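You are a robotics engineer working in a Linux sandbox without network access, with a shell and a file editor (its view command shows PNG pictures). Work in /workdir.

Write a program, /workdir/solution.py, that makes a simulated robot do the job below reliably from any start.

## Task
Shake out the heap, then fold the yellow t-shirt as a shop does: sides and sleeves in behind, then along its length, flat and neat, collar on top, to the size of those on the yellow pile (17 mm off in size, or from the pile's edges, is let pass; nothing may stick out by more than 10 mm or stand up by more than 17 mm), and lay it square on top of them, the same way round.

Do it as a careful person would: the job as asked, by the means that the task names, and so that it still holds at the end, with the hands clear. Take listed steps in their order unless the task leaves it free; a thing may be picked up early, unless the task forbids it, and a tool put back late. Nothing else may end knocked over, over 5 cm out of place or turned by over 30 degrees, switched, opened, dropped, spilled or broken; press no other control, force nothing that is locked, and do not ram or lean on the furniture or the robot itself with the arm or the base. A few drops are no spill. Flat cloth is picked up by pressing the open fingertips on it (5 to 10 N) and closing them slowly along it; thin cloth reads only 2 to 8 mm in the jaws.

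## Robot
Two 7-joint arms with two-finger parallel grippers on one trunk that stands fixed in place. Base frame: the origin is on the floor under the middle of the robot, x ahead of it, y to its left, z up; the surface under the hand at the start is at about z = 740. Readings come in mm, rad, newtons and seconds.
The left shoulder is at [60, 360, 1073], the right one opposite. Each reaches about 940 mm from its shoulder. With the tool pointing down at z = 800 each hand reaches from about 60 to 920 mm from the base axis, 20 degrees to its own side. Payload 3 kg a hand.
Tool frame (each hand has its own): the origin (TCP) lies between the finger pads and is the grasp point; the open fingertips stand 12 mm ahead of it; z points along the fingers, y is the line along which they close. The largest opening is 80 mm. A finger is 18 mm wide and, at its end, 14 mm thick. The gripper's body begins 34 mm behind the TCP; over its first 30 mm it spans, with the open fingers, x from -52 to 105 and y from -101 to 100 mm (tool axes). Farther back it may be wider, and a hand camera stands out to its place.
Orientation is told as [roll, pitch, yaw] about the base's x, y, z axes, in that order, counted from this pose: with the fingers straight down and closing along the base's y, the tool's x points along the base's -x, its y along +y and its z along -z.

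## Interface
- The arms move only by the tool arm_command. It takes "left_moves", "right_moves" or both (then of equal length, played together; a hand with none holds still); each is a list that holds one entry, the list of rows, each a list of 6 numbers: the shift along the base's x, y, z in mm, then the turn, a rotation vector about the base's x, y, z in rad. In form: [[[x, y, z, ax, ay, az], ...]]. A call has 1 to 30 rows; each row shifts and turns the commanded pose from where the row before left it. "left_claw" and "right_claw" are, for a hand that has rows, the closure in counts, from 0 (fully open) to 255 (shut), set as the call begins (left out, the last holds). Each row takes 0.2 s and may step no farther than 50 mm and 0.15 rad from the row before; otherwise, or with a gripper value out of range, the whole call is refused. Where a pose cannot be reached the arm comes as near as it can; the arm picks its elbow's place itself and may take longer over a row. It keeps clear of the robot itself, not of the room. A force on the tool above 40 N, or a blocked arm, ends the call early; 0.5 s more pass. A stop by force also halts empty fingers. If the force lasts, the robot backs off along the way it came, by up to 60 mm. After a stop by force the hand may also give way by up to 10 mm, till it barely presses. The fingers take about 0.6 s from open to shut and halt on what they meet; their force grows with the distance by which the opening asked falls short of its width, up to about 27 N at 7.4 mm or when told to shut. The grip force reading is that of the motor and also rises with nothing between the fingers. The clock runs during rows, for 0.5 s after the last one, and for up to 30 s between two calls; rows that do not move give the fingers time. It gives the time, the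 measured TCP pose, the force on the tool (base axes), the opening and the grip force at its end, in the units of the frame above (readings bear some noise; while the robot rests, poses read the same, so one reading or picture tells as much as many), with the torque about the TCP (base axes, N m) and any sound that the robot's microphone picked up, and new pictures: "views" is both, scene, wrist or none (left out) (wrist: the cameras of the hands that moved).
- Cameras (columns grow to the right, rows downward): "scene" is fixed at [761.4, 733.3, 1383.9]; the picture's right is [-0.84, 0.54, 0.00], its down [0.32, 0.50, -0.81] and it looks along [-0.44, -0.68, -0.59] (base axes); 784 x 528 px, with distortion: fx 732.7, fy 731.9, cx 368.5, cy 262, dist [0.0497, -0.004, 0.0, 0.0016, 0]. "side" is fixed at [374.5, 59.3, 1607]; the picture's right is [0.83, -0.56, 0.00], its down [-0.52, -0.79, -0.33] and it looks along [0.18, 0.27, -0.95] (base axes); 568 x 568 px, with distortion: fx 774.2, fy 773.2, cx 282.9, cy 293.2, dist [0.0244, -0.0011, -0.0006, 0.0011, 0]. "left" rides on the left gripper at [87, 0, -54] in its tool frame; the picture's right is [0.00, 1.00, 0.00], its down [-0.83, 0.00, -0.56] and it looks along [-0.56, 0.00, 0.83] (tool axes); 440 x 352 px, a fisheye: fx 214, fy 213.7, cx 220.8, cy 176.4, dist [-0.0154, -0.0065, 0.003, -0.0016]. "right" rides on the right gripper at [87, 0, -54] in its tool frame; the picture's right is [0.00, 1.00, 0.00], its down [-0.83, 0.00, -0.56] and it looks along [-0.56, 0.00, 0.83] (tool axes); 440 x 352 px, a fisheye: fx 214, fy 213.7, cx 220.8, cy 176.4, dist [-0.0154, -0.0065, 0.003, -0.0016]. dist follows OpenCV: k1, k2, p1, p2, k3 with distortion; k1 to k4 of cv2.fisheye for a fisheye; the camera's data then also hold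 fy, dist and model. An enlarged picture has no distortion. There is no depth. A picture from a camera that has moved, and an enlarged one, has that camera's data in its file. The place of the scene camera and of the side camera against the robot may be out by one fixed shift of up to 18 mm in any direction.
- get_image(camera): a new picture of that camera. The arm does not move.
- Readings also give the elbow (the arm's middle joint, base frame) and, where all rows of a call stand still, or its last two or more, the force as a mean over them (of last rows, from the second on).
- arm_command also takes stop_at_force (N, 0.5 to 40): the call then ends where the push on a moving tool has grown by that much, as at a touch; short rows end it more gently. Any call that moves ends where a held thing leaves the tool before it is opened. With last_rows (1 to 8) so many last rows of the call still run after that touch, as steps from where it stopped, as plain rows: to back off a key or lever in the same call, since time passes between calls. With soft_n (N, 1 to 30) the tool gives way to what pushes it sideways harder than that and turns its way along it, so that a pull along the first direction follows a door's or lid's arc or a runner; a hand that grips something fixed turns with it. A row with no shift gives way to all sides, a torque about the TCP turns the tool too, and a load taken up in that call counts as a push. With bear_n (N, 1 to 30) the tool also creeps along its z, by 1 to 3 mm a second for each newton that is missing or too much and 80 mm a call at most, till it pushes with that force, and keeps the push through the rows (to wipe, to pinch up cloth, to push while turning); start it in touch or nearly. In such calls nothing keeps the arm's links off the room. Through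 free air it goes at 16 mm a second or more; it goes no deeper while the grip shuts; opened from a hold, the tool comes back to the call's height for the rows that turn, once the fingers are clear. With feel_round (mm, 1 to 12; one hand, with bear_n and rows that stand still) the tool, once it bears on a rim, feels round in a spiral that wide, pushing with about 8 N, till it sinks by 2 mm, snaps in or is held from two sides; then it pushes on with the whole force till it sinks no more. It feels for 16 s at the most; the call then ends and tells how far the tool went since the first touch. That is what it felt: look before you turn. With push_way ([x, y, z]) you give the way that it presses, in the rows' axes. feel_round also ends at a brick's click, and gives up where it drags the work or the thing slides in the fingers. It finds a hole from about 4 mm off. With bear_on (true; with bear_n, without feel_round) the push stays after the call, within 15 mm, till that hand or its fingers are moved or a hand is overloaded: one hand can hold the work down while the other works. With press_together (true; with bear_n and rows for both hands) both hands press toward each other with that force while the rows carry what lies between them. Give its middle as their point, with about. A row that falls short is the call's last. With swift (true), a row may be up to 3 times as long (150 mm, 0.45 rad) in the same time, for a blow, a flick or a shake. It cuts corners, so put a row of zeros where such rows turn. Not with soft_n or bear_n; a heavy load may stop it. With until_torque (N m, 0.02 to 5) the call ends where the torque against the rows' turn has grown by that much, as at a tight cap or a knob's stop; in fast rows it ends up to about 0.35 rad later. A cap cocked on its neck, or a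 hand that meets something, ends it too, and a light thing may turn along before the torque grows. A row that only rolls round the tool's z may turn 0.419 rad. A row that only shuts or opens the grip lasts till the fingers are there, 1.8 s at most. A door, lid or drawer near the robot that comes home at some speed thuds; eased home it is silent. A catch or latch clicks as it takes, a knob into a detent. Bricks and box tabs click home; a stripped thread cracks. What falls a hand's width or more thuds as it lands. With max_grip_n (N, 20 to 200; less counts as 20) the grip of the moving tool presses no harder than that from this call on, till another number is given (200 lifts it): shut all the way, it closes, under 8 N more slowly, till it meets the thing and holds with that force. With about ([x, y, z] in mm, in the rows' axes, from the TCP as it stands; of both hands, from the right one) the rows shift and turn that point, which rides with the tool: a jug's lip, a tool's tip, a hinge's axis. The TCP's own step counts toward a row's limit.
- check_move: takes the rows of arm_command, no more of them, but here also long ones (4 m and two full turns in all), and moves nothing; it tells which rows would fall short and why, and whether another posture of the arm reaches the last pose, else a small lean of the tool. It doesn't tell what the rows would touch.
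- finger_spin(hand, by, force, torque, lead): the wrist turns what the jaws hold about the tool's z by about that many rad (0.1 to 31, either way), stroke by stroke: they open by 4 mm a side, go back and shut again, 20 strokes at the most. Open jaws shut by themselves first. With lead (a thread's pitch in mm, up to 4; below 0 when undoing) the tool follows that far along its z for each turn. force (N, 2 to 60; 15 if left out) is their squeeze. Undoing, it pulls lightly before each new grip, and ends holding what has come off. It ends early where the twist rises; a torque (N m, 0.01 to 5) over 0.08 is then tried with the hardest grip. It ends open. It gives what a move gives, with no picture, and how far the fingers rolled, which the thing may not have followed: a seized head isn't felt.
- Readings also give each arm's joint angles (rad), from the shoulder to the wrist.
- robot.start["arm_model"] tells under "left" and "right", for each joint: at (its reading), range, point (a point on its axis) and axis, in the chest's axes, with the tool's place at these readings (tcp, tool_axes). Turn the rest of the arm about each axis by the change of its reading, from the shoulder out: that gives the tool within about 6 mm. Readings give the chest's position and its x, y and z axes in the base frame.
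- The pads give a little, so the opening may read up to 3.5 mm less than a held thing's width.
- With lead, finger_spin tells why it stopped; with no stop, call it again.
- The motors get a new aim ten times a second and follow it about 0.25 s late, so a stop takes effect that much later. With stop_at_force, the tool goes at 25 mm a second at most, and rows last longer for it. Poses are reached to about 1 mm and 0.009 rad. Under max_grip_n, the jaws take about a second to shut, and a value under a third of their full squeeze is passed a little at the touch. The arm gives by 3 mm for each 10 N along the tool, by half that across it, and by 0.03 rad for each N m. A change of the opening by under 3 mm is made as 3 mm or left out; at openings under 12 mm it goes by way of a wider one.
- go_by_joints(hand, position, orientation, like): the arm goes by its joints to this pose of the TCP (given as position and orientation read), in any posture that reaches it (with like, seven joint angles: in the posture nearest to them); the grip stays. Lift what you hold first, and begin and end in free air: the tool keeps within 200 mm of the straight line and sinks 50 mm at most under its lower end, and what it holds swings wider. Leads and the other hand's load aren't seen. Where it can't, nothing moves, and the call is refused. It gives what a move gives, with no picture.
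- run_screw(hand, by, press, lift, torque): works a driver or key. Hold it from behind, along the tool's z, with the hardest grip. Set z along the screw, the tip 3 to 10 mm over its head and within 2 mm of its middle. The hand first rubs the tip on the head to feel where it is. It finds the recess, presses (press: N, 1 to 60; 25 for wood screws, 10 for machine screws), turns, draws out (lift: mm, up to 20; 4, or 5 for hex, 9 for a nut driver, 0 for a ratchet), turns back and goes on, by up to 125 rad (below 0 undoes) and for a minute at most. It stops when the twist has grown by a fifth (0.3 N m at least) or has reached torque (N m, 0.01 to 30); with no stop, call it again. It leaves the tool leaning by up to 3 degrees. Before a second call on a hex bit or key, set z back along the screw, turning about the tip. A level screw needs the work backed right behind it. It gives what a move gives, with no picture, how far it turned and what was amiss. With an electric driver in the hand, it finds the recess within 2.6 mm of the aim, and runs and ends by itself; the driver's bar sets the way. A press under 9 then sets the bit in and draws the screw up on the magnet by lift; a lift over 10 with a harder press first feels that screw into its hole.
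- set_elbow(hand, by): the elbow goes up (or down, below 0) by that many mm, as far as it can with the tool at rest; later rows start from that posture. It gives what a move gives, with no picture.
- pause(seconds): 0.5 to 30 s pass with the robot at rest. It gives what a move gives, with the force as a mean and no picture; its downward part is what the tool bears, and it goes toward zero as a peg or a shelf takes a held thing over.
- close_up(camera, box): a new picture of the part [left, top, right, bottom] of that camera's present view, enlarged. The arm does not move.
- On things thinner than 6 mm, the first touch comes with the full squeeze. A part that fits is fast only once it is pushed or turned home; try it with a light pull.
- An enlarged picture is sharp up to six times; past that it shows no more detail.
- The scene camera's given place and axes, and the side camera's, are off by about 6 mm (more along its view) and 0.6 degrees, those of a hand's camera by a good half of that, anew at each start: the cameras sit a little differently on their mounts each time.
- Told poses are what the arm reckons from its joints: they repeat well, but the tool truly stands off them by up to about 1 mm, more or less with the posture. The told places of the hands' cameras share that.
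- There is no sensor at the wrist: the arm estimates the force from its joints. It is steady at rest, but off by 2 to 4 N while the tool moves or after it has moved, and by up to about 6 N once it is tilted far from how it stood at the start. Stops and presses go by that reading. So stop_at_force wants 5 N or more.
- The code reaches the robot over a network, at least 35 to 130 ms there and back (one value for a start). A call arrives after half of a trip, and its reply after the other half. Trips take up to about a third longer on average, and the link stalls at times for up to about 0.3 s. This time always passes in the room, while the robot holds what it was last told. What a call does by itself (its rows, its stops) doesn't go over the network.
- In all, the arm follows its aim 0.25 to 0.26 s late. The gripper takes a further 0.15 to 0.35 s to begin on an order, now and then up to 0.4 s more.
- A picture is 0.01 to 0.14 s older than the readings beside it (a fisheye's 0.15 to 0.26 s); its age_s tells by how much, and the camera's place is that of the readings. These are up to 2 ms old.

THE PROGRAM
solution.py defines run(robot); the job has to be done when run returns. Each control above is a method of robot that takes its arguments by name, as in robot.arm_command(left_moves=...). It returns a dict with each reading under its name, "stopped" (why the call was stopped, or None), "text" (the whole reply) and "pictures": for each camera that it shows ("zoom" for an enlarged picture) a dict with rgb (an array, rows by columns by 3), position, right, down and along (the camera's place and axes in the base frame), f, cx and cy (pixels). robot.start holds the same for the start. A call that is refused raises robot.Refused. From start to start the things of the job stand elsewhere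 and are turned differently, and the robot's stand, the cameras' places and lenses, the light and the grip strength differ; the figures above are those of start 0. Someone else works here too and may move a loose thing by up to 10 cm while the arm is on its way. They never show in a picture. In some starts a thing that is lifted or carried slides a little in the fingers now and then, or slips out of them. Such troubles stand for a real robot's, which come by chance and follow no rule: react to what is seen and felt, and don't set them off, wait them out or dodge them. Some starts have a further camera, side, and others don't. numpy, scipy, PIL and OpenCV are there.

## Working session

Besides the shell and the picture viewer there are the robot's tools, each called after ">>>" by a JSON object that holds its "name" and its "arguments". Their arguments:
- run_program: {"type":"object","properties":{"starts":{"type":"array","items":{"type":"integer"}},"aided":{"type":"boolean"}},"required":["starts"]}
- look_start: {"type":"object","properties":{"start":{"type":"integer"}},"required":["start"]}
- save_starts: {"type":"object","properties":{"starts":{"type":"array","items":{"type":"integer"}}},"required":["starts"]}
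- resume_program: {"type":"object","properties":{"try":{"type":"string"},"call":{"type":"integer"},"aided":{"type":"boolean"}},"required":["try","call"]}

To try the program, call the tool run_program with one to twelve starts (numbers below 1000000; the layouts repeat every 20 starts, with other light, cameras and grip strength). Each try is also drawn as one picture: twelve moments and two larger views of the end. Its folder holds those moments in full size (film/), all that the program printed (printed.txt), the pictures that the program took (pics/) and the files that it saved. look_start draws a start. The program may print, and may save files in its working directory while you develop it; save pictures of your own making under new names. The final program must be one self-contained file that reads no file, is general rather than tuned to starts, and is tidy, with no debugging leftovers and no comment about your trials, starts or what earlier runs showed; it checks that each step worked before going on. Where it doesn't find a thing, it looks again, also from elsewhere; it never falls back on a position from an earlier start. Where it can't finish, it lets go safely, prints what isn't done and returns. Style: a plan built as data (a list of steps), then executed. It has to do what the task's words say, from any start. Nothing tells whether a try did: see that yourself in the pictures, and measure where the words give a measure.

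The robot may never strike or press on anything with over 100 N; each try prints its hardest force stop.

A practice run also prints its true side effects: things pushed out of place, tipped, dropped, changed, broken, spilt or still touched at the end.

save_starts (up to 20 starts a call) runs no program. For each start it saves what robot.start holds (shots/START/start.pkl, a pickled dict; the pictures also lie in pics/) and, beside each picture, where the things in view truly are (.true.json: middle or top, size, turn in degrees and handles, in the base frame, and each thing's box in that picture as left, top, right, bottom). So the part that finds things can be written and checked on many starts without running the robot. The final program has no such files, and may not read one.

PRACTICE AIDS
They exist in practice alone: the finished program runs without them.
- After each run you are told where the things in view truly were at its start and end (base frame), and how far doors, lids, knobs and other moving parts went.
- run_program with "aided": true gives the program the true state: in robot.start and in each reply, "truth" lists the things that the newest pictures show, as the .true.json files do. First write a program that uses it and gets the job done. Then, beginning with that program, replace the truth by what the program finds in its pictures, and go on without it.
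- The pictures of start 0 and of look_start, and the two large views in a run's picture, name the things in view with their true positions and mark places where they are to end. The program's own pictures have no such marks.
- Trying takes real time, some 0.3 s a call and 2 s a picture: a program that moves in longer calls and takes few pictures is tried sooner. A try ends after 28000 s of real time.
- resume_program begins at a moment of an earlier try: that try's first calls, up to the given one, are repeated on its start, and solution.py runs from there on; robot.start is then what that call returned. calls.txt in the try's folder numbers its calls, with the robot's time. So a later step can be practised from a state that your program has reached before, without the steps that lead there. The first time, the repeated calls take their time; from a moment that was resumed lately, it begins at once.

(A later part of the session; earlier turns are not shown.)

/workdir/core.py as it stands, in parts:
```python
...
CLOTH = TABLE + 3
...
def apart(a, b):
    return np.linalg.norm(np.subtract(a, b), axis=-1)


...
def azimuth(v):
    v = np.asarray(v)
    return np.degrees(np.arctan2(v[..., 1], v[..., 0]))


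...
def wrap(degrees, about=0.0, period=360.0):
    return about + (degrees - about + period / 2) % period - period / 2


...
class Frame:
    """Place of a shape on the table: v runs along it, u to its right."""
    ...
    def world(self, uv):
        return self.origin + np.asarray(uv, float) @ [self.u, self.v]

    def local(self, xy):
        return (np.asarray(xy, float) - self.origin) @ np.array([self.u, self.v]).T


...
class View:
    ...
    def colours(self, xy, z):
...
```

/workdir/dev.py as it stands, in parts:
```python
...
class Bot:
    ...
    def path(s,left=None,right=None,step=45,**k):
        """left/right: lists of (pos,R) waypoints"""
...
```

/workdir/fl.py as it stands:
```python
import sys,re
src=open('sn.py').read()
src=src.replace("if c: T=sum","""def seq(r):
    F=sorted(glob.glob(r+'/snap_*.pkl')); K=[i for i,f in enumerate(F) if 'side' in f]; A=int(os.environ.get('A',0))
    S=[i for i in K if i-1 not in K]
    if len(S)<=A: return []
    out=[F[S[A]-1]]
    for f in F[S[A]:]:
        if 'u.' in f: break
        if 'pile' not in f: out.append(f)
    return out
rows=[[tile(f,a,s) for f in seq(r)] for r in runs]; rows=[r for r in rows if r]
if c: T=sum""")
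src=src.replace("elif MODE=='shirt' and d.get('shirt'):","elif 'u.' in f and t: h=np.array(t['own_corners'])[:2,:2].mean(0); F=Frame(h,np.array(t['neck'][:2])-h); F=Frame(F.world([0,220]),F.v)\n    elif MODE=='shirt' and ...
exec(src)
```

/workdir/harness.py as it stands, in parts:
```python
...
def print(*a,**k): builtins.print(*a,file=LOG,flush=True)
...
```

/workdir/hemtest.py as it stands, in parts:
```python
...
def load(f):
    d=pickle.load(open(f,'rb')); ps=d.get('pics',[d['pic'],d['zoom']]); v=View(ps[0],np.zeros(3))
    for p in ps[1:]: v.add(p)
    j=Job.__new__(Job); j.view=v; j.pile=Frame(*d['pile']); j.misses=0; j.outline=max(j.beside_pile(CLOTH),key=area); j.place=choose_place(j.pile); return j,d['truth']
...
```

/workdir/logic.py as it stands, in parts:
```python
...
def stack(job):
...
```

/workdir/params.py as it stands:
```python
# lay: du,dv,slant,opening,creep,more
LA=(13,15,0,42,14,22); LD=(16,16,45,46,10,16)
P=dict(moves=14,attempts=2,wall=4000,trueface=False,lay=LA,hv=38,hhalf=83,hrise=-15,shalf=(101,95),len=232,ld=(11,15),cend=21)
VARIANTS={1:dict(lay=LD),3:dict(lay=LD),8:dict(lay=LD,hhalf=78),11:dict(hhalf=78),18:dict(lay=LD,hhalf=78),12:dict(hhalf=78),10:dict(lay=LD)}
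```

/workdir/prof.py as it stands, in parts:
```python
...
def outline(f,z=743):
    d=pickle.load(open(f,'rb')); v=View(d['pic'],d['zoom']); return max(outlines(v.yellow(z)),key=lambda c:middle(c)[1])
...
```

View /workdir/tmp/m.png

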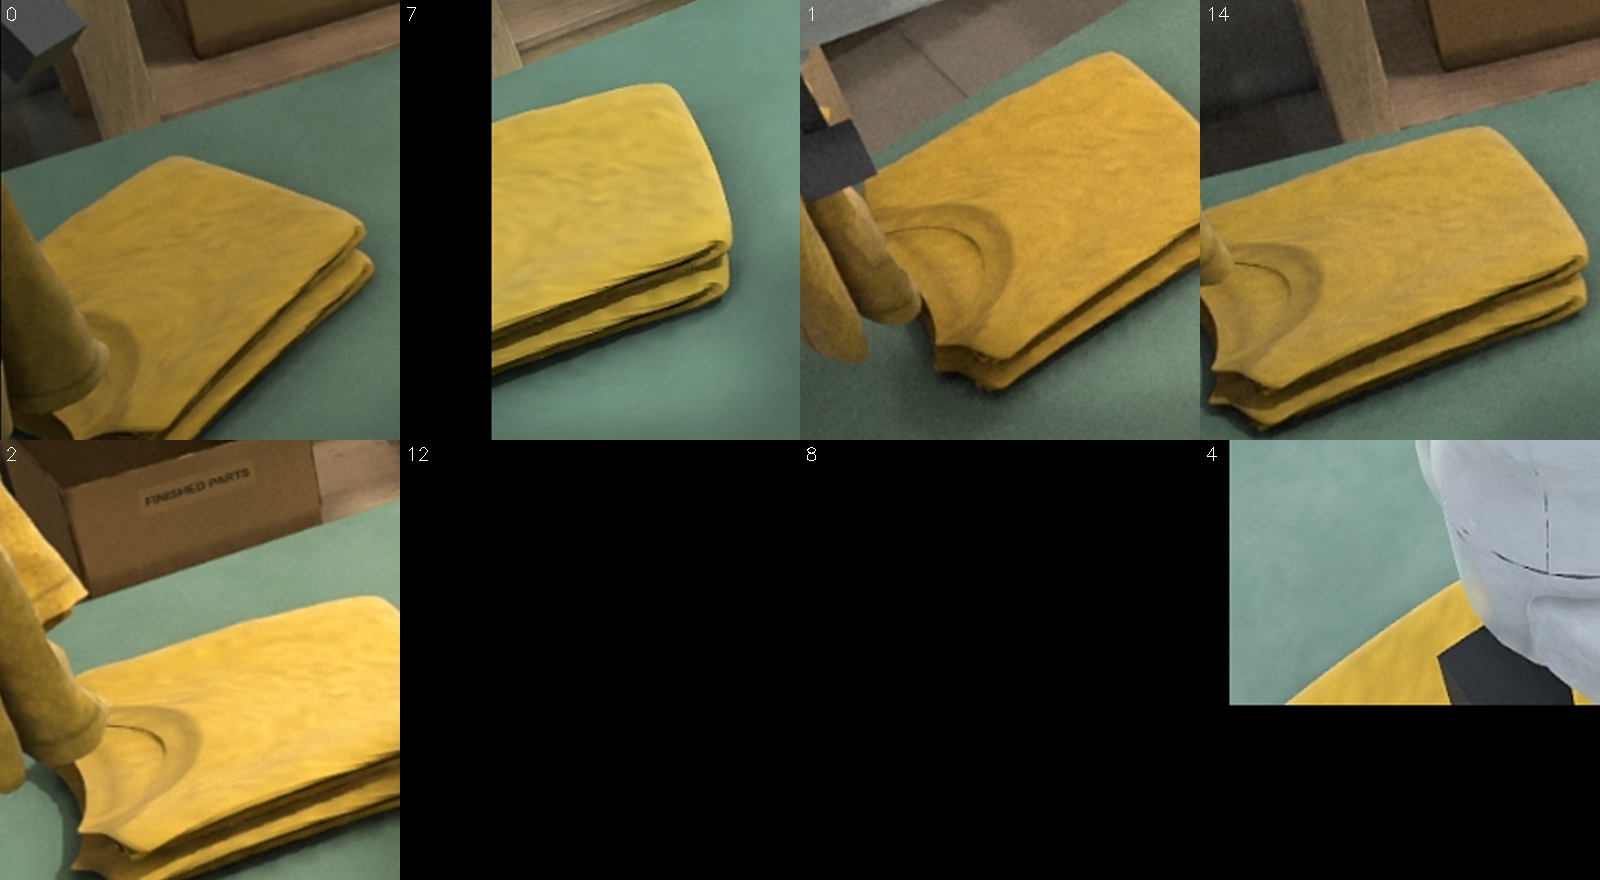

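View /workdir/tmp/m2.png

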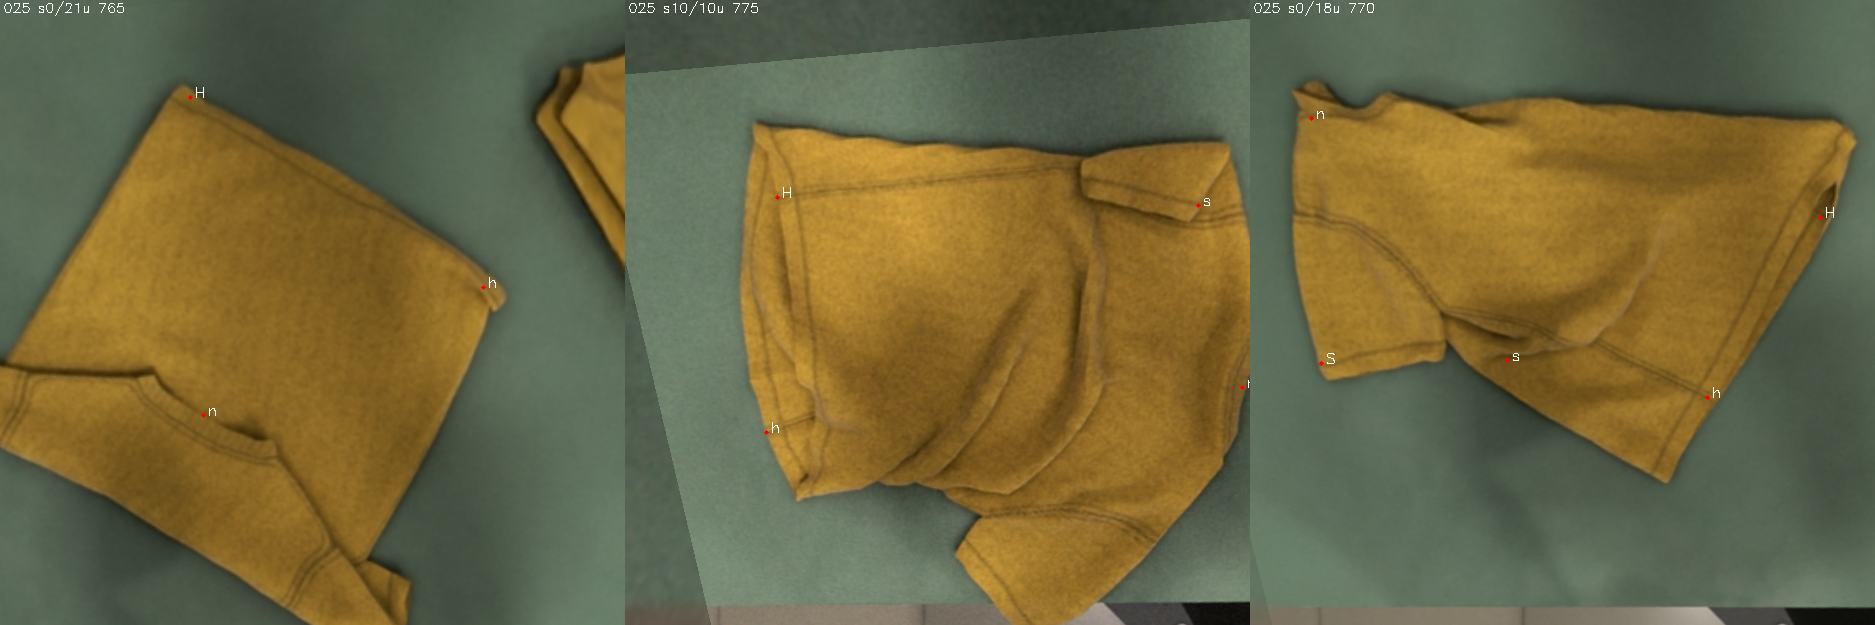

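```bash
cd /workdir && cat hemtest.py; cat > tmp/trans.py <<'E'
import glob,pickle,re,numpy as np
for r in sorted(glob.glob('runs/0[12][0-9]_*'),key=lambda r:(r[5:8],len(r),r)):
    try: L=open(r+'/log.txt').read().split('\n')
    except: continue
    out=[]; cur=None
    for l in L:
        m=re.match(r'SNAP (\d+) (\w+)',l)
        if m:
            cur=f'{r}/snap_{int(m[1]):02d}{m[2]}.pkl'
            if m[2]=='u':
                t=pickle.load(open(cur,'rb'))['truth']
                if t: out.append(f"({int(m[1])}:{t['lies_open']:.2f})")
            elif m[2]=='side' and out and out[-1]!='OK': out.append('OK')
        if l.startswith('MOVE') and cur and t:
            P=np.array(t['own_corners']+[t['neck']])[:,:2]
            g=[np.array([float(x) for x in s.split()]) for s in re.findall(r'\[([^\]]*)\]',l)]
            lab=''
            for p in g:
                d=np.linalg.norm(P-p,axis=1); lab+=(''.join('hHsSn'[i] for i in np.argsort(d) if d[i]<60) or '?')+','
            out.append(l.split()[1][:5]+'['+lab[:-1]+']')
    if len(out)>2: print(r[5:],' '.join(out))
E
python3 tmp/trans.py
```

```text
import cv2,numpy as np,sys,glob,pickle,builtins
exec(open('core.py').read()); exec(open('params.py').read())
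exec(open('logic.py').read())
np.set_printoptions(precision=1,suppress=True)
def load(f):
    d=pickle.load(open(f,'rb')); ps=d.get('pics',[d['pic'],d['zoom']]); v=View(ps[0],np.zeros(3))
    for p in ps[1:]: v.add(p)
    j=Job.__new__(Job); j.view=v; j.pile=Frame(*d['pile']); j.misses=0; j.outline=max(j.beside_pile(CLOTH),key=area); j.place=choose_place(j.pile); return j,d['truth']
if __name__=='__main__':
  R=[]
  for f in sorted(glob.glob('runs/018*/snap_*u.pkl')+glob.glob('runs/022*/snap_*u.pkl')):
    j,t=load(f); o=j.outline; n=len(o); hc=np.array(t['own_corners'])[:2,:2]
    for i in corners(o):
      for k in corners(o):
        w=apart(o[i],o[k])
        if not 150<w<350: continue
        F=Frame((o[i]+o[k])/2,left_of(o[k]-o[i])); e=o[(i+np.arange((k-i)%n))%n]; dev=np.abs(F.local(e)[:,1]).max()
        if dev>40 or len(e)*2>w*1.35: continue
        sides=F.local(o[np.array([i-40,i-75,k+40,k+75])%n]); skew=(np.abs(np.abs(sides[:,0])-w/2)/np.maximum(sides[:,1],1)).max()
        st=j.view.dips(e[12:-12]+np.arange(6,34)[:,None,None]*F.v,6).max()
        err=min(max(apart(hc[0],o[i]),apart(hc[1],o[k])),max(apart(hc[1],o[i]),apart(hc[0],o[k])))
        R.append((f[5:-4].replace('_start','s').replace('snap_',''),w,dev,skew,st,err))
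  for r in sorted(R,key=lambda r:-r[4]):
    old=260<r[1] and r[2]<28 and r[3]<.7 and r[4]>.07
    if (r[4]>.05 or r[5]<45) and not(old and r[5]<45): print(r[0],'w %.0f dev %.0f skew %.1f stitch %.3f err %.0f'%r[1:],'HEM' if r[5]<45 else '','OLD' if old else '')
018_start0 (2:0.25) hang[S] (3:0.41) sprea[S,?] (4:0.63) trail[S,s] (5:0.71) lay_f[h,H] (6:0.93) OK
018_start1 (2:0.24) hang[S] (3:0.38) sprea[S,Hs] (4:0.63) trail[S,s] (5:0.73) lay_f[h,H] (6:0.91) OK
018_start2 (2:0.24) hang[S] (3:0.37) sprea[S,H] (4:0.63) hang[H] (5:0.43) sprea[H,?] (6:0.54) sprea[s,S] (7:0.69) trail[s,S] (8:0.76) lay_f[H,h] (9:0.93) turn_[s,S] (10:0.49) trail[S,s] (11:0.49) hang[S] (12:0.35) sprea[S,?] (13:0.67) trail[S,s]
018_start3 (2:0.25) hang[S] (3:0.41) sprea[S,H] (4:0.61) trail[S,s] (5:0.73) lay_f[h,H] (6:0.92) OK
018_start4 (2:0.24) hang[S] (3:0.33) sprea[S,Hs] (4:0.59) trail[S,s] (5:0.75) lay_f[h,H] (6:0.90) sprea[n,?] (7:0.58) sprea[?,h] (8:0.82) lay_f[h,H] (9:0.83) lay_f[h,H] (10:0.90) sprea[n,?] (11:0.58) sprea[?,h] (12:0.85) lay_f[h,H] (13:0.87) lay_f[h,H]
018_start5 (2:0.20) hang[n] (3:0.33) sprea[?,?] (4:0.47) hang[S] (5:0.37) sprea[S,H] (6:0.60) trail[S,s] (7:0.87) lay_f[h,H] (8:0.89) OK
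018_start6 (2:0.20) hang[n] (3:0.40) sprea[n,Hh] (4:0.42) hang[S] (5:0.35) sprea[S,?] (6:0.68) trail[S,s] (7:0.88) lay_f[h,H] (8:0.93) OK
018_start8 (2:0.24) hang[S] (3:0.38) sprea[S,H] (4:0.64) trail[S,s] (5:0.87) lay_f[h,H] (6:0.91) OK
018_start9 (2:0.20) hang[n] (3:0.38) sprea[?,hH] (4:0.54) sprea[n,H] (5:0.68) lay_f[H,h] (6:0.90) turn_[s,S] (7:0.55) trail[S,s] (8:0.55) hang[S] (9:0.55) hang[S] (10:0.55) hang[S] (11:0.55) hang[S] (12:0.55) hang[S] (13:0.27) sprea[S,?]
018_start10 (2:0.20) hang[n] (3:0.37) sprea[n,hH] (4:0.42) hang[S] (5:0.26) sprea[S,?] (6:0.63) sprea[S,s] (7:0.77) trail[?,s] (8:0.72) lay_f[h,H] (9:0.93) OK
018_start11 (2:0.25) hang[S] (3:0.31) sprea[S,s] (4:0.69) trail[S,s] (5:0.73) lay_f[h,H] (6:0.93) OK
018_start12 (2:0.24) hang[S] (3:0.32) sprea[S,s] (4:0.65) trail[S,s] (5:0.71) lay_f[h,H] (6:0.92) OK
022_start0 (3:0.25) hang[S] (4:0.31) sprea[?,?] (5:0.56) trail[S,s] (6:0.81) lay_f[h,H] (7:0.94) OK
022_start2 (3:0.24) hang[S] (4:0.38) sprea[S,H] (5:0.62) trail[S,s] (6:0.73) lay_f[h,H] (7:0.92) OK
022_start4 (3:0.24) hang[S] (4:0.34) sprea[S,H] (5:0.54) trail[S,s] (6:0.66) lay_f[h,H] (7:0.89) trail[S,?] (8:0.77) lay_f[h,H] (9:0.89) hang[S] (10:0.44) sprea[S,s]
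022_start7 (3:0.20) hang[n] (4:0.31) sprea[n,h] (5:0.47) hang[H] (6:0.28) sprea[H,?] (7:0.82) trail[S,?] (8:0.82) trail[S,?] (9:0.82) trail[S,?] (10:0.80) trail[S,?]
022_start9 (3:0.20) hang[n] (4:0.35) sprea[n,h] (5:0.51) sprea[?,H] (6:0.80) lay_f[H,h] (7:0.89) hang[?] (8:0.40) sprea[?,H] (9:0.62) trail[S,s] (10:0.85) lay_f[h,H]
022_start13 (3:0.25) hang[S] (4:0.35) sprea[S,H] (5:0.63) trail[S,s] (6:0.75) lay_f[h,H] (7:0.94) OK
022_start14 (3:0.24) hang[S] (4:0.38) sprea[S,s] (5:0.70) trail[S,s] (6:0.74) lay_f[h,H] (7:0.93) OK
022_start15 (3:0.20) hang[n] (4:0.34) sprea[n,hH] (5:0.44) hang[s] (6:0.26) sprea[s,?] (7:0.71) trail[s,S] (8:0.76) lay_f[H,h] (9:0.91) hang[S] (10:0.34) sprea[?,sH]
022_start16 (3:0.20) hang[n] (4:0.36) sprea[n,hH] (5:0.43) hang[S] (6:0.34) sprea[S,?] (7:0.63) trail[S,s] (8:0.89) lay_f[h,H] (9:0.94) OK
022_start17 (3:0.20) hang[n] (4:0.38) sprea[n,Hh] (5:0.50) trail[n,H] (6:0.45) trail[n,?] (7:0.40) hang[Hh] (8:0.32) sprea[H,?] (9:0.65) trail[?,S] (10:0.44) hang[?]
022_start18 (3:0.24) hang[S] (4:0.37) sprea[S,H] (5:0.67) trail[S,s] (6:0.71) lay_f[h,H] (7:0.93) OK
022_start19 (3:0.20) hang[n] (4:0.34) sprea[n,h] (5:0.53) trail[?,H] (6:0.24) hang[?] (7:0.31) sprea[?,h] (8:0.31) sprea[?,h] (9:0.50) trail[s,h] (10:0.50) trail[s,h]
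023_start0 (3:0.25) hang[S] (4:0.31) sprea[S,?] (5:0.65) lay_f[h,H] (6:0.84) trail[S,s] (7:0.74) lay_f[h,H] (8:0.94) OK
023_start1 (3:0.24) hang[S] (4:0.35) sprea[S,H] (5:0.68) sprea[?,s] (6:0.71) lay_f[h,H] (7:0.78) trail[S,s] (8:0.63) lay_f[h,H] (9:0.90) OK
023_start3 (3:0.25) hang[S] (4:0.34) sprea[S,H] (5:0.71) trail[S,s] (6:0.74) lay_f[h,H] (7:0.94) OK
023_start4 (3:0.24) hang[S] (4:0.37) sprea[S,H] (5:0.53) sprea[S,s] (6:0.61) lay_f[h,H] (7:0.74) trail[S,s] (8:0.87) lay_f[h,H] (9:0.92) OK
023_start7 (3:0.20) hang[n] (4:0.29) sprea[n,h] (5:0.44) lay_f[H,h] (6:0.75) trail[s,S] (7:0.70) lay_f[H,h] (8:0.93) sprea[S,h] (9:0.68) hang[h] (10:0.29) lay_f[h,s] (11:0.61) trail[?,?]
023_start9 (3:0.20) hang[n] (4:0.37) sprea[?,h] (5:0.52) lay_f[H,h] (6:0.73) trail[s,S] (7:0.73) lay_f[H,h] (8:0.91) sprea[S,h] (9:0.87) lay_f[h,H] (10:0.92) OK
023_start11 (3:0.25) hang[S] (4:0.34) sprea[S,s] (5:0.71) lay_f[h,H] (6:0.76) trail[S,s] (7:0.63) lay_f[h,H] (8:0.94) OK
023_start12 (3:0.24) hang[S] (4:0.34) sprea[S,s] (5:0.68) lay_f[h,H] (6:0.77) trail[S,s] (7:0.73) lay_f[h,H] (8:0.95) OK (11:0.72) trail[?,s] (12:0.74) trail[S,H] (13:0.58) trail[S,s]
023_start13 (3:0.25) hang[S] (4:0.38) sprea[S,H] (5:0.68) trail[S,s] (6:0.72) lay_f[h,H] (7:0.93) OK (15:0.27) take_[]
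023_start14 (3:0.24) hang[S] (4:0.36) sprea[S,s] (5:0.70) lay_f[h,H] (6:0.75) trail[S,s] (7:0.68) lay_f[h,H] (8:0.93) OK
023_start17 (3:0.20) hang[n] (4:0.38) sprea[n,hH] (5:0.44) hang[S] (6:0.38) sprea[S,H] (7:0.66) trail[S,s] (8:0.80) lay_f[h,H] (9:0.91) OK
023_start19 (3:0.20) hang[n] (4:0.32) sprea[n,h] (5:0.48) hang[S] (6:0.33) sprea[S,?] (7:0.57) trail[S,s] (8:0.78) lay_f[h,H] (9:0.93) OK
025_start0 (3:0.25) hang[S] (4:0.39) sprea[S,H] (5:0.59) trail[S,s] (6:0.74) lay_f[h,H] (7:0.94) OK (15:0.28) take_[] (16:0.25) hang[n] (17:0.33) sprea[n,?] (18:0.62) sprea[n,?] (19:0.58) trail[s,h] (20:0.71) trail[s,S] (21:0.72) hang[H] (22:0.31) sprea[H,S] (23:0.45) hang[s] (24:0.31) sprea[s,?] (25:0.71) trail[s,S]
025_start1 (3:0.24) hang[S] (4:0.35) sprea[S,H] (5:0.62) trail[S,s] (6:0.73) lay_f[h,H] (7:0.89) OK
025_start2 (3:0.24) hang[S] (4:0.34) sprea[S,H] (5:0.64) trail[S,s] (6:0.79) lay_f[h,H] (7:0.91) OK
025_start3 (3:0.25) hang[S] (4:0.43) sprea[S,H] (5:0.63) trail[S,s] (6:0.72) lay_f[h,H] (7:0.91) OK
025_start4 (3:0.24) hang[S] (4:0.34) sprea[S,H] (5:0.53) trail[S,s] (6:0.72) lay_f[h,H] (7:0.93) OK
025_start7 (3:0.20) hang[n] (4:0.34) sprea[n,hH] (5:0.38) hang[S] (6:0.26) sprea[S,?] (7:0.66) trail[S,s] (8:0.80) lay_f[h,H] (9:0.93) OK (17:0.27) take_[] (18:0.33) hang[H] (19:0.28) sprea[H,s] (20:0.75) trail[S,?] (21:0.87) trail[h,?] (22:0.58) trail[S,s]
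025_start8 (3:0.24) hang[S] (4:0.37) sprea[S,H] (5:0.64) trail[S,s] (6:0.76) lay_f[h,H] (7:0.90) OK
025_start10 (3:0.20) hang[n] (4:0.39) sprea[n,hH] (5:0.43) hang[?] (6:0.39) sprea[?,?] (7:0.52) lay_f[s,H] (8:0.64) trail[S,s] (9:0.57) sprea[H,s] (10:0.82) hang[S] (11:0.78) hang[?] (12:0.41) sprea[?,n] (13:0.62) trail[?,S] (14:0.47) trail[?,S] (15:0.49) hang[?] (16:0.36) sprea[H,n] (17:0.43) hang[?] (18:0.40) sprea[?,?] (19:0.55) sprea[?,s] (20:0.73) sprea[H,S] (21:0.73) hang[s]
025_start11 (3:0.25) hang[S] (4:0.34) sprea[S,s] (5:0.67) trail[S,s] (6:0.66) lay_f[h,H] (7:0.92) OK
025_start12 (3:0.24) hang[S] (4:0.34) sprea[S,s] (5:0.68) trail[S,s] (6:0.73) lay_f[h,H] (7:0.92) OK
025_start14 (3:0.24) hang[S] (4:0.38) sprea[S,s] (5:0.70) trail[S,s] (6:0.75) lay_f[h,H] (7:0.92) OK
025_start18 (3:0.24) hang[S] (4:0.40) sprea[S,Hs] (5:0.37) hang[h] (6:0.30) sprea[h,s] (7:0.62) trail[S,s] (8:0.86) lay_f[h,H] (9:0.94) OK
```

```bash
cd /workdir && cat > tmp/cache.py <<'E'
import sys; sys.path.insert(0,'.')
from hemtest import *
import os
D=pickle.load(open('tmp/cache.pkl','rb')) if os.path.exists('tmp/cache.pkl') else {}
for f in sorted(glob.glob('runs/01[89]*/snap_*u.pkl')+glob.glob('runs/0[2-9]*/snap_*u.pkl')):
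    if f in D: continue
    try: j,t=load(f)
    except ValueError: continue
    if t: D[f]=(j.outline,t,(j.pile.origin,j.pile.v))
pickle.dump(D,open('tmp/cache.pkl','wb')); print(len(D))
E
python3 tmp/cache.py; cat > tmp/ridge.py <<'E'
import sys; sys.path.insert(0,'.')
from hemtest import *
def stitched(view,outline):
    normal=np.roll(outline,-5,0)-np.roll(outline,5,0); normal=normal[:,::-1]*[-1,1]/apart(normal,0)[:,None]
    shade=np.log(view.colours(outline+np.arange(3,36)[:,None,None]*normal,CLOTH)[...,:2].sum(-1)+8)
    dip=np.minimum(shade[10:],shade[:-10])-shade[5:-5]
    from scipy.ndimage import uniform_filter1d,median_filter
    best=uniform_filter1d(dip,9,axis=1,mode='wrap').max(0)
    return median_filter(best,15,mode='wrap')
if __name__=='__main__':
  T=[]
  for a in sys.argv[1:]:
    r,s,ks=a.split(':')
    for k in ks.split(','):
        j,t=load(f'runs/{r}_start{s}/snap_{int(k):02d}u.pkl'); o=j.outline; c=(o.min(0)+o.max(0))/2; S=1.6; W=300
        F=Frame(c,(1,0)); uv=np.stack(np.meshgrid(np.arange(-W,W,S),np.arange(W,-W,-S)),-1); im=j.view.colours(F.world(uv),CLOTH).astype('u1')[:,:,::-1].copy()
        px=lambda q:((F.local(q)*[1,-1]+W)/S).astype(int)
        v=stitched(j.view,o)
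        for p,x in zip(o,v):
            if x>.035: cv2.circle(im,px(p),2,(255,0,0) if x>.06 else (255,255,0),-1)
        for i,p in enumerate(t['own_corners']+[t['neck']]): q=px(p[:2]); cv2.putText(im,'hHsSn'[i],q,0,0.5,(255,255,255),1)
        cv2.putText(im,f'{r}:{s}:{k}',(3,12),0,.45,(255,255,255),1); T.append(im)
  T+=[T[0]*0]*(-len(T)%5)
  cv2.imwrite('tmp/m.png',np.vstack([np.hstack(T[i:i+5]) for i in range(0,len(T),5)]))
E
python3 tmp/ridge.py 025:10:3,4,5,7,9,10,13,14,19,20 025:0:5,19,21,23 025:7:21
```

```text
343
```

View /workdir/tmp/m.png

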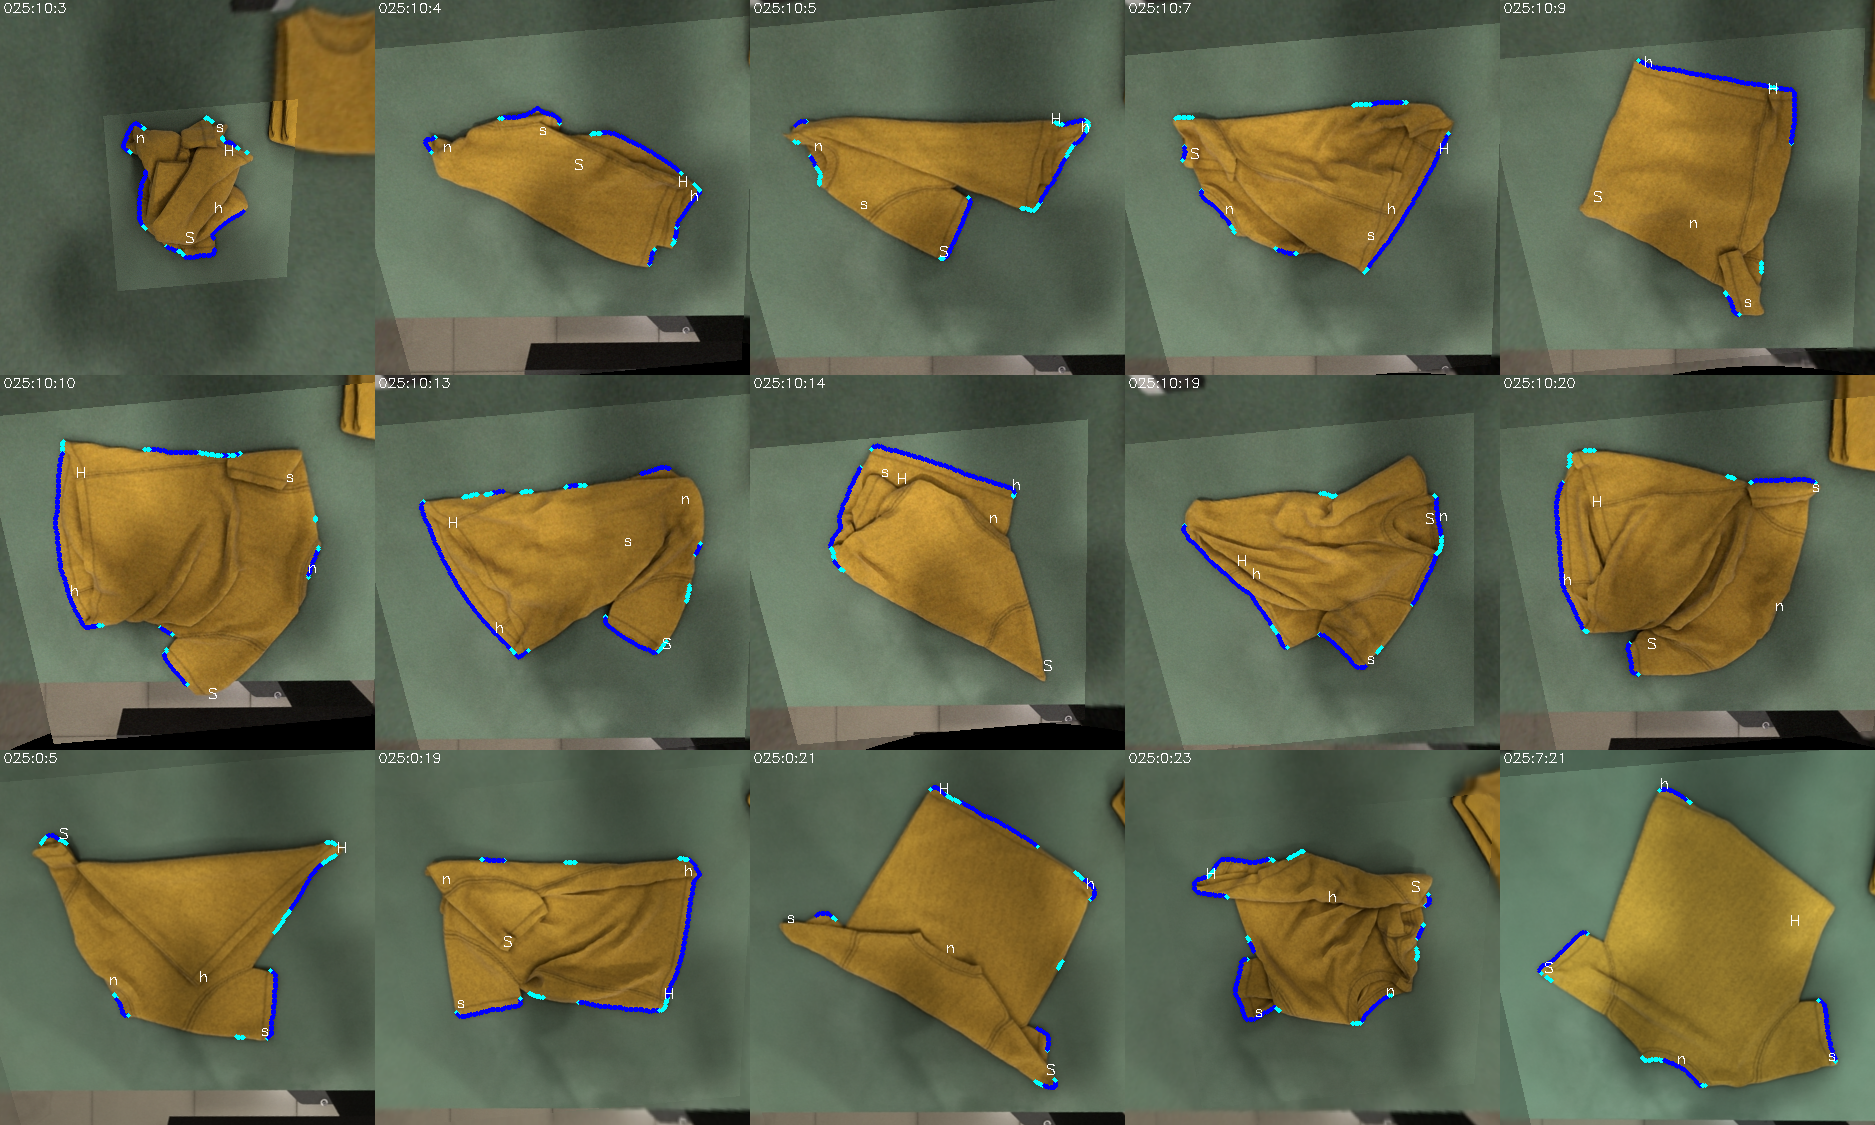

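```bash
cd /workdir && cat > tmp/cache2.py <<'E'
import sys; sys.path.insert(0,'.'); sys.path.insert(0,'tmp')
from ridge import *
import os,re
D=pickle.load(open('tmp/cache.pkl','rb')); E=pickle.load(open('tmp/cache2.pkl','rb')) if os.path.exists('tmp/cache2.pkl') else {}
for r in sorted(set(os.path.dirname(f) for f in D)):
    done=[]; ends=None; pend=None; lastpos=None
    for l in open(r+'/log.txt'):
        m=re.match(r'SNAP (\d+) (\w+)',l)
        if l.startswith('MOVE'): pend=l.split()[1]; lastpos=None
        if l.startswith('Trying') or l.startswith('Could'): pend=None; done=[]
        if pend and lastpos is None and re.search(r'o(4[4-9]|5\d|6\d)\.\d',l) and l.startswith(' ['):
            ps=[np.array([float(x) for x in s.split()]) for s in re.findall(r'\|[lr] \[([^\]]*)\]',l)]
            if ps and (ps[0][2]>850 or (pend=='hang' and 'o5' in l and ps[0][2]>760 and ps[0][2]<770 and 515<ps[0][0]<525) or (pend=='hang' and 'o6' in l)): lastpos=[p[:2] for p in ps]
        if m:
            f=f'{r}/snap_{int(m[1]):02d}{m[2]}.pkl'
            if m[2]!='u': done=[]; pend=None; continue
            if pend: done=[] if pend=='take_off' or lastpos is None else ['hang'] if pend=='hang' else done+[pend]; ends=lastpos; pend=None
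            if f in D:
                if f not in E: j,t=load(f); E[f]=dict(outline=j.outline,truth=t,pile=D[f][2],st=stitched(j.view,j.outline))
                E[f].update(done=list(done),ends=ends)
pickle.dump(E,open('tmp/cache2.pkl','wb')); print(len(E))
E
python3 tmp/cache2.py; cat > tmp/cuff.py <<'E'
import sys; sys.path.insert(0,'.')
from hemtest import *
E=pickle.load(open('tmp/cache2.pkl','rb'))
def edges(outline,eps=6):
    poly=cv2.approxPolyDP(outline.astype(np.float32),eps,True)[:,0]
    idx=np.sort(cKDTree(outline).query(poly)[1]); return idx
def cuffs(outline,sewn,dbg=False):
    idx=edges(outline); P=outline[idx]; side=np.roll(P,-1,0)-P; L=apart(side,0); turn=wrap(azimuth(side)-azimuth(np.roll(side,1,0))); n=len(idx); out=[]
    for k in range(n):
        span=np.arange(idx[k],idx[k]+(idx[(k+1)%n]-idx[k])%len(outline))%len(outline)
        a,b=turn[k],turn[(k+1)%n]
        if 40<L[k]<120 and len(span)>10:
            sh=sewn[span[5:-5]].mean()
            first=(a>50)*L[k-1]>(b>50)*L[(k+1)%n]
            tip,t1,t2,adj=(P[k],a,b,L[k-1]) if first else (P[(k+1)%n],b,a,L[(k+1)%n])
            other=np.arange(8,35); other=(idx[k]-other if first else idx[(k+1)%n]+other)%len(outline)
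            if sh>.6 and t1>50: out.append((tip,L[k],sh,t1,t2,adj,sewn[other].mean()))
    return out
if __name__=='__main__':
    R=[]
    for f,d in E.items():
        T=np.array(d['truth']['own_corners']+[d['truth']['neck']])[:,:2]
        for c in cuffs(d['outline'],d['st']>.05):
            e=apart(T,c[0]); R.append([*c[1:],e[2:4].min(),e[:2].min(),e[4],d['truth']['lies_open']])
    R=np.array(R); pickle.dump(R,open('tmp/R.pkl','wb')); ok=R[:,6]<60
    def rep(name,m): print(name,m.sum(),'true',(m&ok).sum(),'hem',(m&~ok&(R[:,7]<60)).sum(),'neck',(m&~ok&(R[:,8]<70)).sum())
    L,sh,t1,t2,adj,oth=R[:,:6].T
    rep('all',L>0)
    for lo,hi in((40,55),(55,70),(70,80),(80,95),(95,105),(105,120)): rep(f'L{lo}',(L>lo)&(L<=hi))
    for lo,hi in((-180,-40),(-40,0),(0,40),(40,60),(60,90),(90,180)): rep(f't2 {lo}',(t2>lo)&(t2<=hi))
    for lo,hi in((50,65),(65,80),(80,105),(105,125),(125,180)): rep(f't1 {lo}',(t1>lo)&(t1<=hi))
    for lo,hi in((0,40),(40,80),(80,120),(120,200),(200,300),(300,600)): rep(f'adj {lo}',(adj>lo)&(adj<=hi))
    for lo,hi in((-1,.1),(.1,.4),(.4,.7),(.7,1)): rep(f'oth {lo}',(oth>lo)&(oth<=hi))
    for lo,hi in((.6,.8),(.8,.95),(.95,1)): rep(f'sh {lo}',(sh>lo)&(sh<=hi))
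    for lo,hi in((0,.28),(.28,.42),(.42,.55),(.55,.8),(.8,1)): rep(f'open {lo}',(R[:,9]>lo)&(R[:,9]<=hi))
    m=(L>60)&(L<105)&(np.abs(t2)>40)&(t1>65)&(t1<120)&(sh>.8)&(adj>60); rep('rule',m); rep('rule+oth',m&(oth<.5)); rep('rule+open',m&(R[:,9]>.42))
E
python3 tmp/cuff.py
```

```text
343
all 444 true 183 hem 141 neck 26
L40 148 true 83 hem 34 neck 15
L55 87 true 18 hem 40 neck 6
L70 32 true 6 hem 10 neck 2
L80 111 true 59 hem 16 neck 0
L95 33 true 11 hem 16 neck 2
L105 33 true 6 hem 25 neck 1
t2 -180 67 true 27 hem 30 neck 3
t2 -40 89 true 25 hem 22 neck 17
t2 0 137 true 29 hem 80 neck 3
t2 40 90 true 55 hem 8 neck 2
t2 60 56 true 47 hem 0 neck 1
t2 90 5 true 0 hem 1 neck 0
t1 50 137 true 32 hem 17 neck 17
t1 65 102 true 31 hem 50 neck 3
t1 80 159 true 87 hem 63 neck 4
t1 105 32 true 22 hem 8 neck 2
t1 125 14 true 11 hem 3 neck 0
adj 0 142 true 57 hem 32 neck 12
adj 40 143 true 50 hem 48 neck 7
adj 80 66 true 35 hem 15 neck 5
adj 120 35 true 22 hem 10 neck 2
adj 200 44 true 9 hem 34 neck 0
adj 300 14 true 10 hem 2 neck 0
oth -1 287 true 118 hem 76 neck 16
oth 0.1 54 true 22 hem 20 neck 3
oth 0.4 32 true 10 hem 14 neck 3
oth 0.7 71 true 33 hem 31 neck 4
sh 0.6 64 true 16 hem 23 neck 9
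sh 0.8 47 true 20 hem 16 neck 3
sh 0.95 333 true 147 hem 102 neck 14
open 0 96 true 44 hem 25 neck 3
open 0.28 92 true 30 hem 37 neck 9
open 0.42 56 true 25 hem 22 neck 4
open 0.55 145 true 61 hem 41 neck 2
open 0.8 55 true 23 hem 16 neck 8
rule 45 true 40 hem 4 neck 1
rule+oth 44 true 40 hem 3 neck 1
rule+open 38 true 37 hem 1 neck 0
```

```bash
cd /workdir && M=shirt python3 fl.py 025 0 1.9 side 1,3,14,8,0 0 480 0 480; for s in 0 1 2 3 4 7 8 11 12 14 18; do echo s$s $(grep -E '^fold' runs/025_start$s/log.txt | head -4 | tr '\n' ';'); grep ^prof runs/025_start$s/log.txt | sed -n 4p; done
```

```text
(1265, 1771, 3)
s0 fold 1 199 295 half 101;fold 1 145 59 half 83;fold -1 208 304 half 93;fold -1 137 78 half 83;
prof [81 81 85 86 87 89 90 90 92 94 92] [78 81 84 86 85 87 86 84 85 84 83] moved [  7.3   2.9  -1.2 432.8] 1.0
s1 fold 1 197 295 half 101;fold 1 133 53 half 83;fold -1 174 320 half 96;fold -1 156 65 half 83;
prof [70 75 80 85 87 86 85 86 89 90 90] [78 81 85 90 93 94 89 87 86 85 81] moved [  2.8   0.4  -1.5 430.4] 1.0
s2 fold 1 182 295 half 101;fold 1 136 59 half 83;fold -1 184 320 half 97;fold -1 134 63 half 83;
prof [72 75 78 81 83 83 83 84 88 91 89] [84 84 88 91 91 90 85 87 87 88 86] moved [  0.1   2.3  -0.9 432.3] 1.0
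s3 fold 1 204 295 half 101;fold 1 126 67 half 83;fold -1 180 320 half 98;fold -1 158 68 half 83;
prof [77 78 79 74 77 79 80 82 84 87 83] [74 77 80 83 87 85 87 83 87 90 90] moved [  1.4  -0.   -0.7 430. ] 1.0
s4 fold 1 198 298 half 101;fold 1 135 66 half 83;fold -1 191 317 half 95;fold -1 123 57 half 83;
prof [81 78 80 86 90 91 89 88 89 90 89] [78 78 83 85 85 83 82 82 80 79 79] moved [  1.2  -1.   -0.6 429. ] 0.97
s7 fold 1 212 300 half 101;fold 1 145 59 half 83;fold -1 192 309 half 98;fold -1 127 63 half 83;
prof [77 80 87 89 89 87 85 84 82 89 95] [96 95 90 89 88 84 85 86 86 86 85] moved [  2.3   1.2  -0.8 431.2] 1.0
s8 fold 1 193 295 half 101;fold 1 140 59 half 78;fold -1 188 319 half 96;fold -1 135 64 half 78;
prof [85 85 88 93 92 90 88 86 87 88 87] [75 80 85 89 92 93 92 89 88 86 83] moved [  0.8   0.1  -0.8 430.1] 1.0
s11 fold 1 200 295 half 101;fold 1 128 66 half 78;fold -1 185 320 half 100;fold -1 151 68 half 78;
prof [68 71 73 77 78 79 78 80 83 86 88] [69 74 79 86 92 92 91 89 89 88 88] moved [  4.6  -0.6  -1.9 429.3] 0.99
s12 fold 1 209 295 half 101;fold 1 138 54 half 78;fold -1 189 320 half 92;fold -1 137 73 half 78;
prof [78 79 82 84 89 91 93 91 93 94 88] [73 73 76 76 80 81 81 78 79 78 79] moved [ -0.6  -0.2  -0.1 429.8] 1.0
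s14 fold 1 205 295 half 101;fold 1 124 66 half 83;fold -1 188 318 half 98;fold -1 153 69 half 83;
prof [78 78 67 72 75 77 79 81 85 89 90] [70 75 81 86 90 91 92 90 90 89 87] moved [ 11.9  -0.4  -2.4 429.4] 1.0
s18 fold 1 190 307 half 101;fold 1 130 62 half 78;fold -1 229 317 half 96;fold -1 144 63 half 78;
prof [76 75 77 79 80 81 83 85 88 91 92] [75 77 83 85 89 93 91 91 90 90 89] moved [ -0.2  -0.7  -2.5 429.3] 1.0
```

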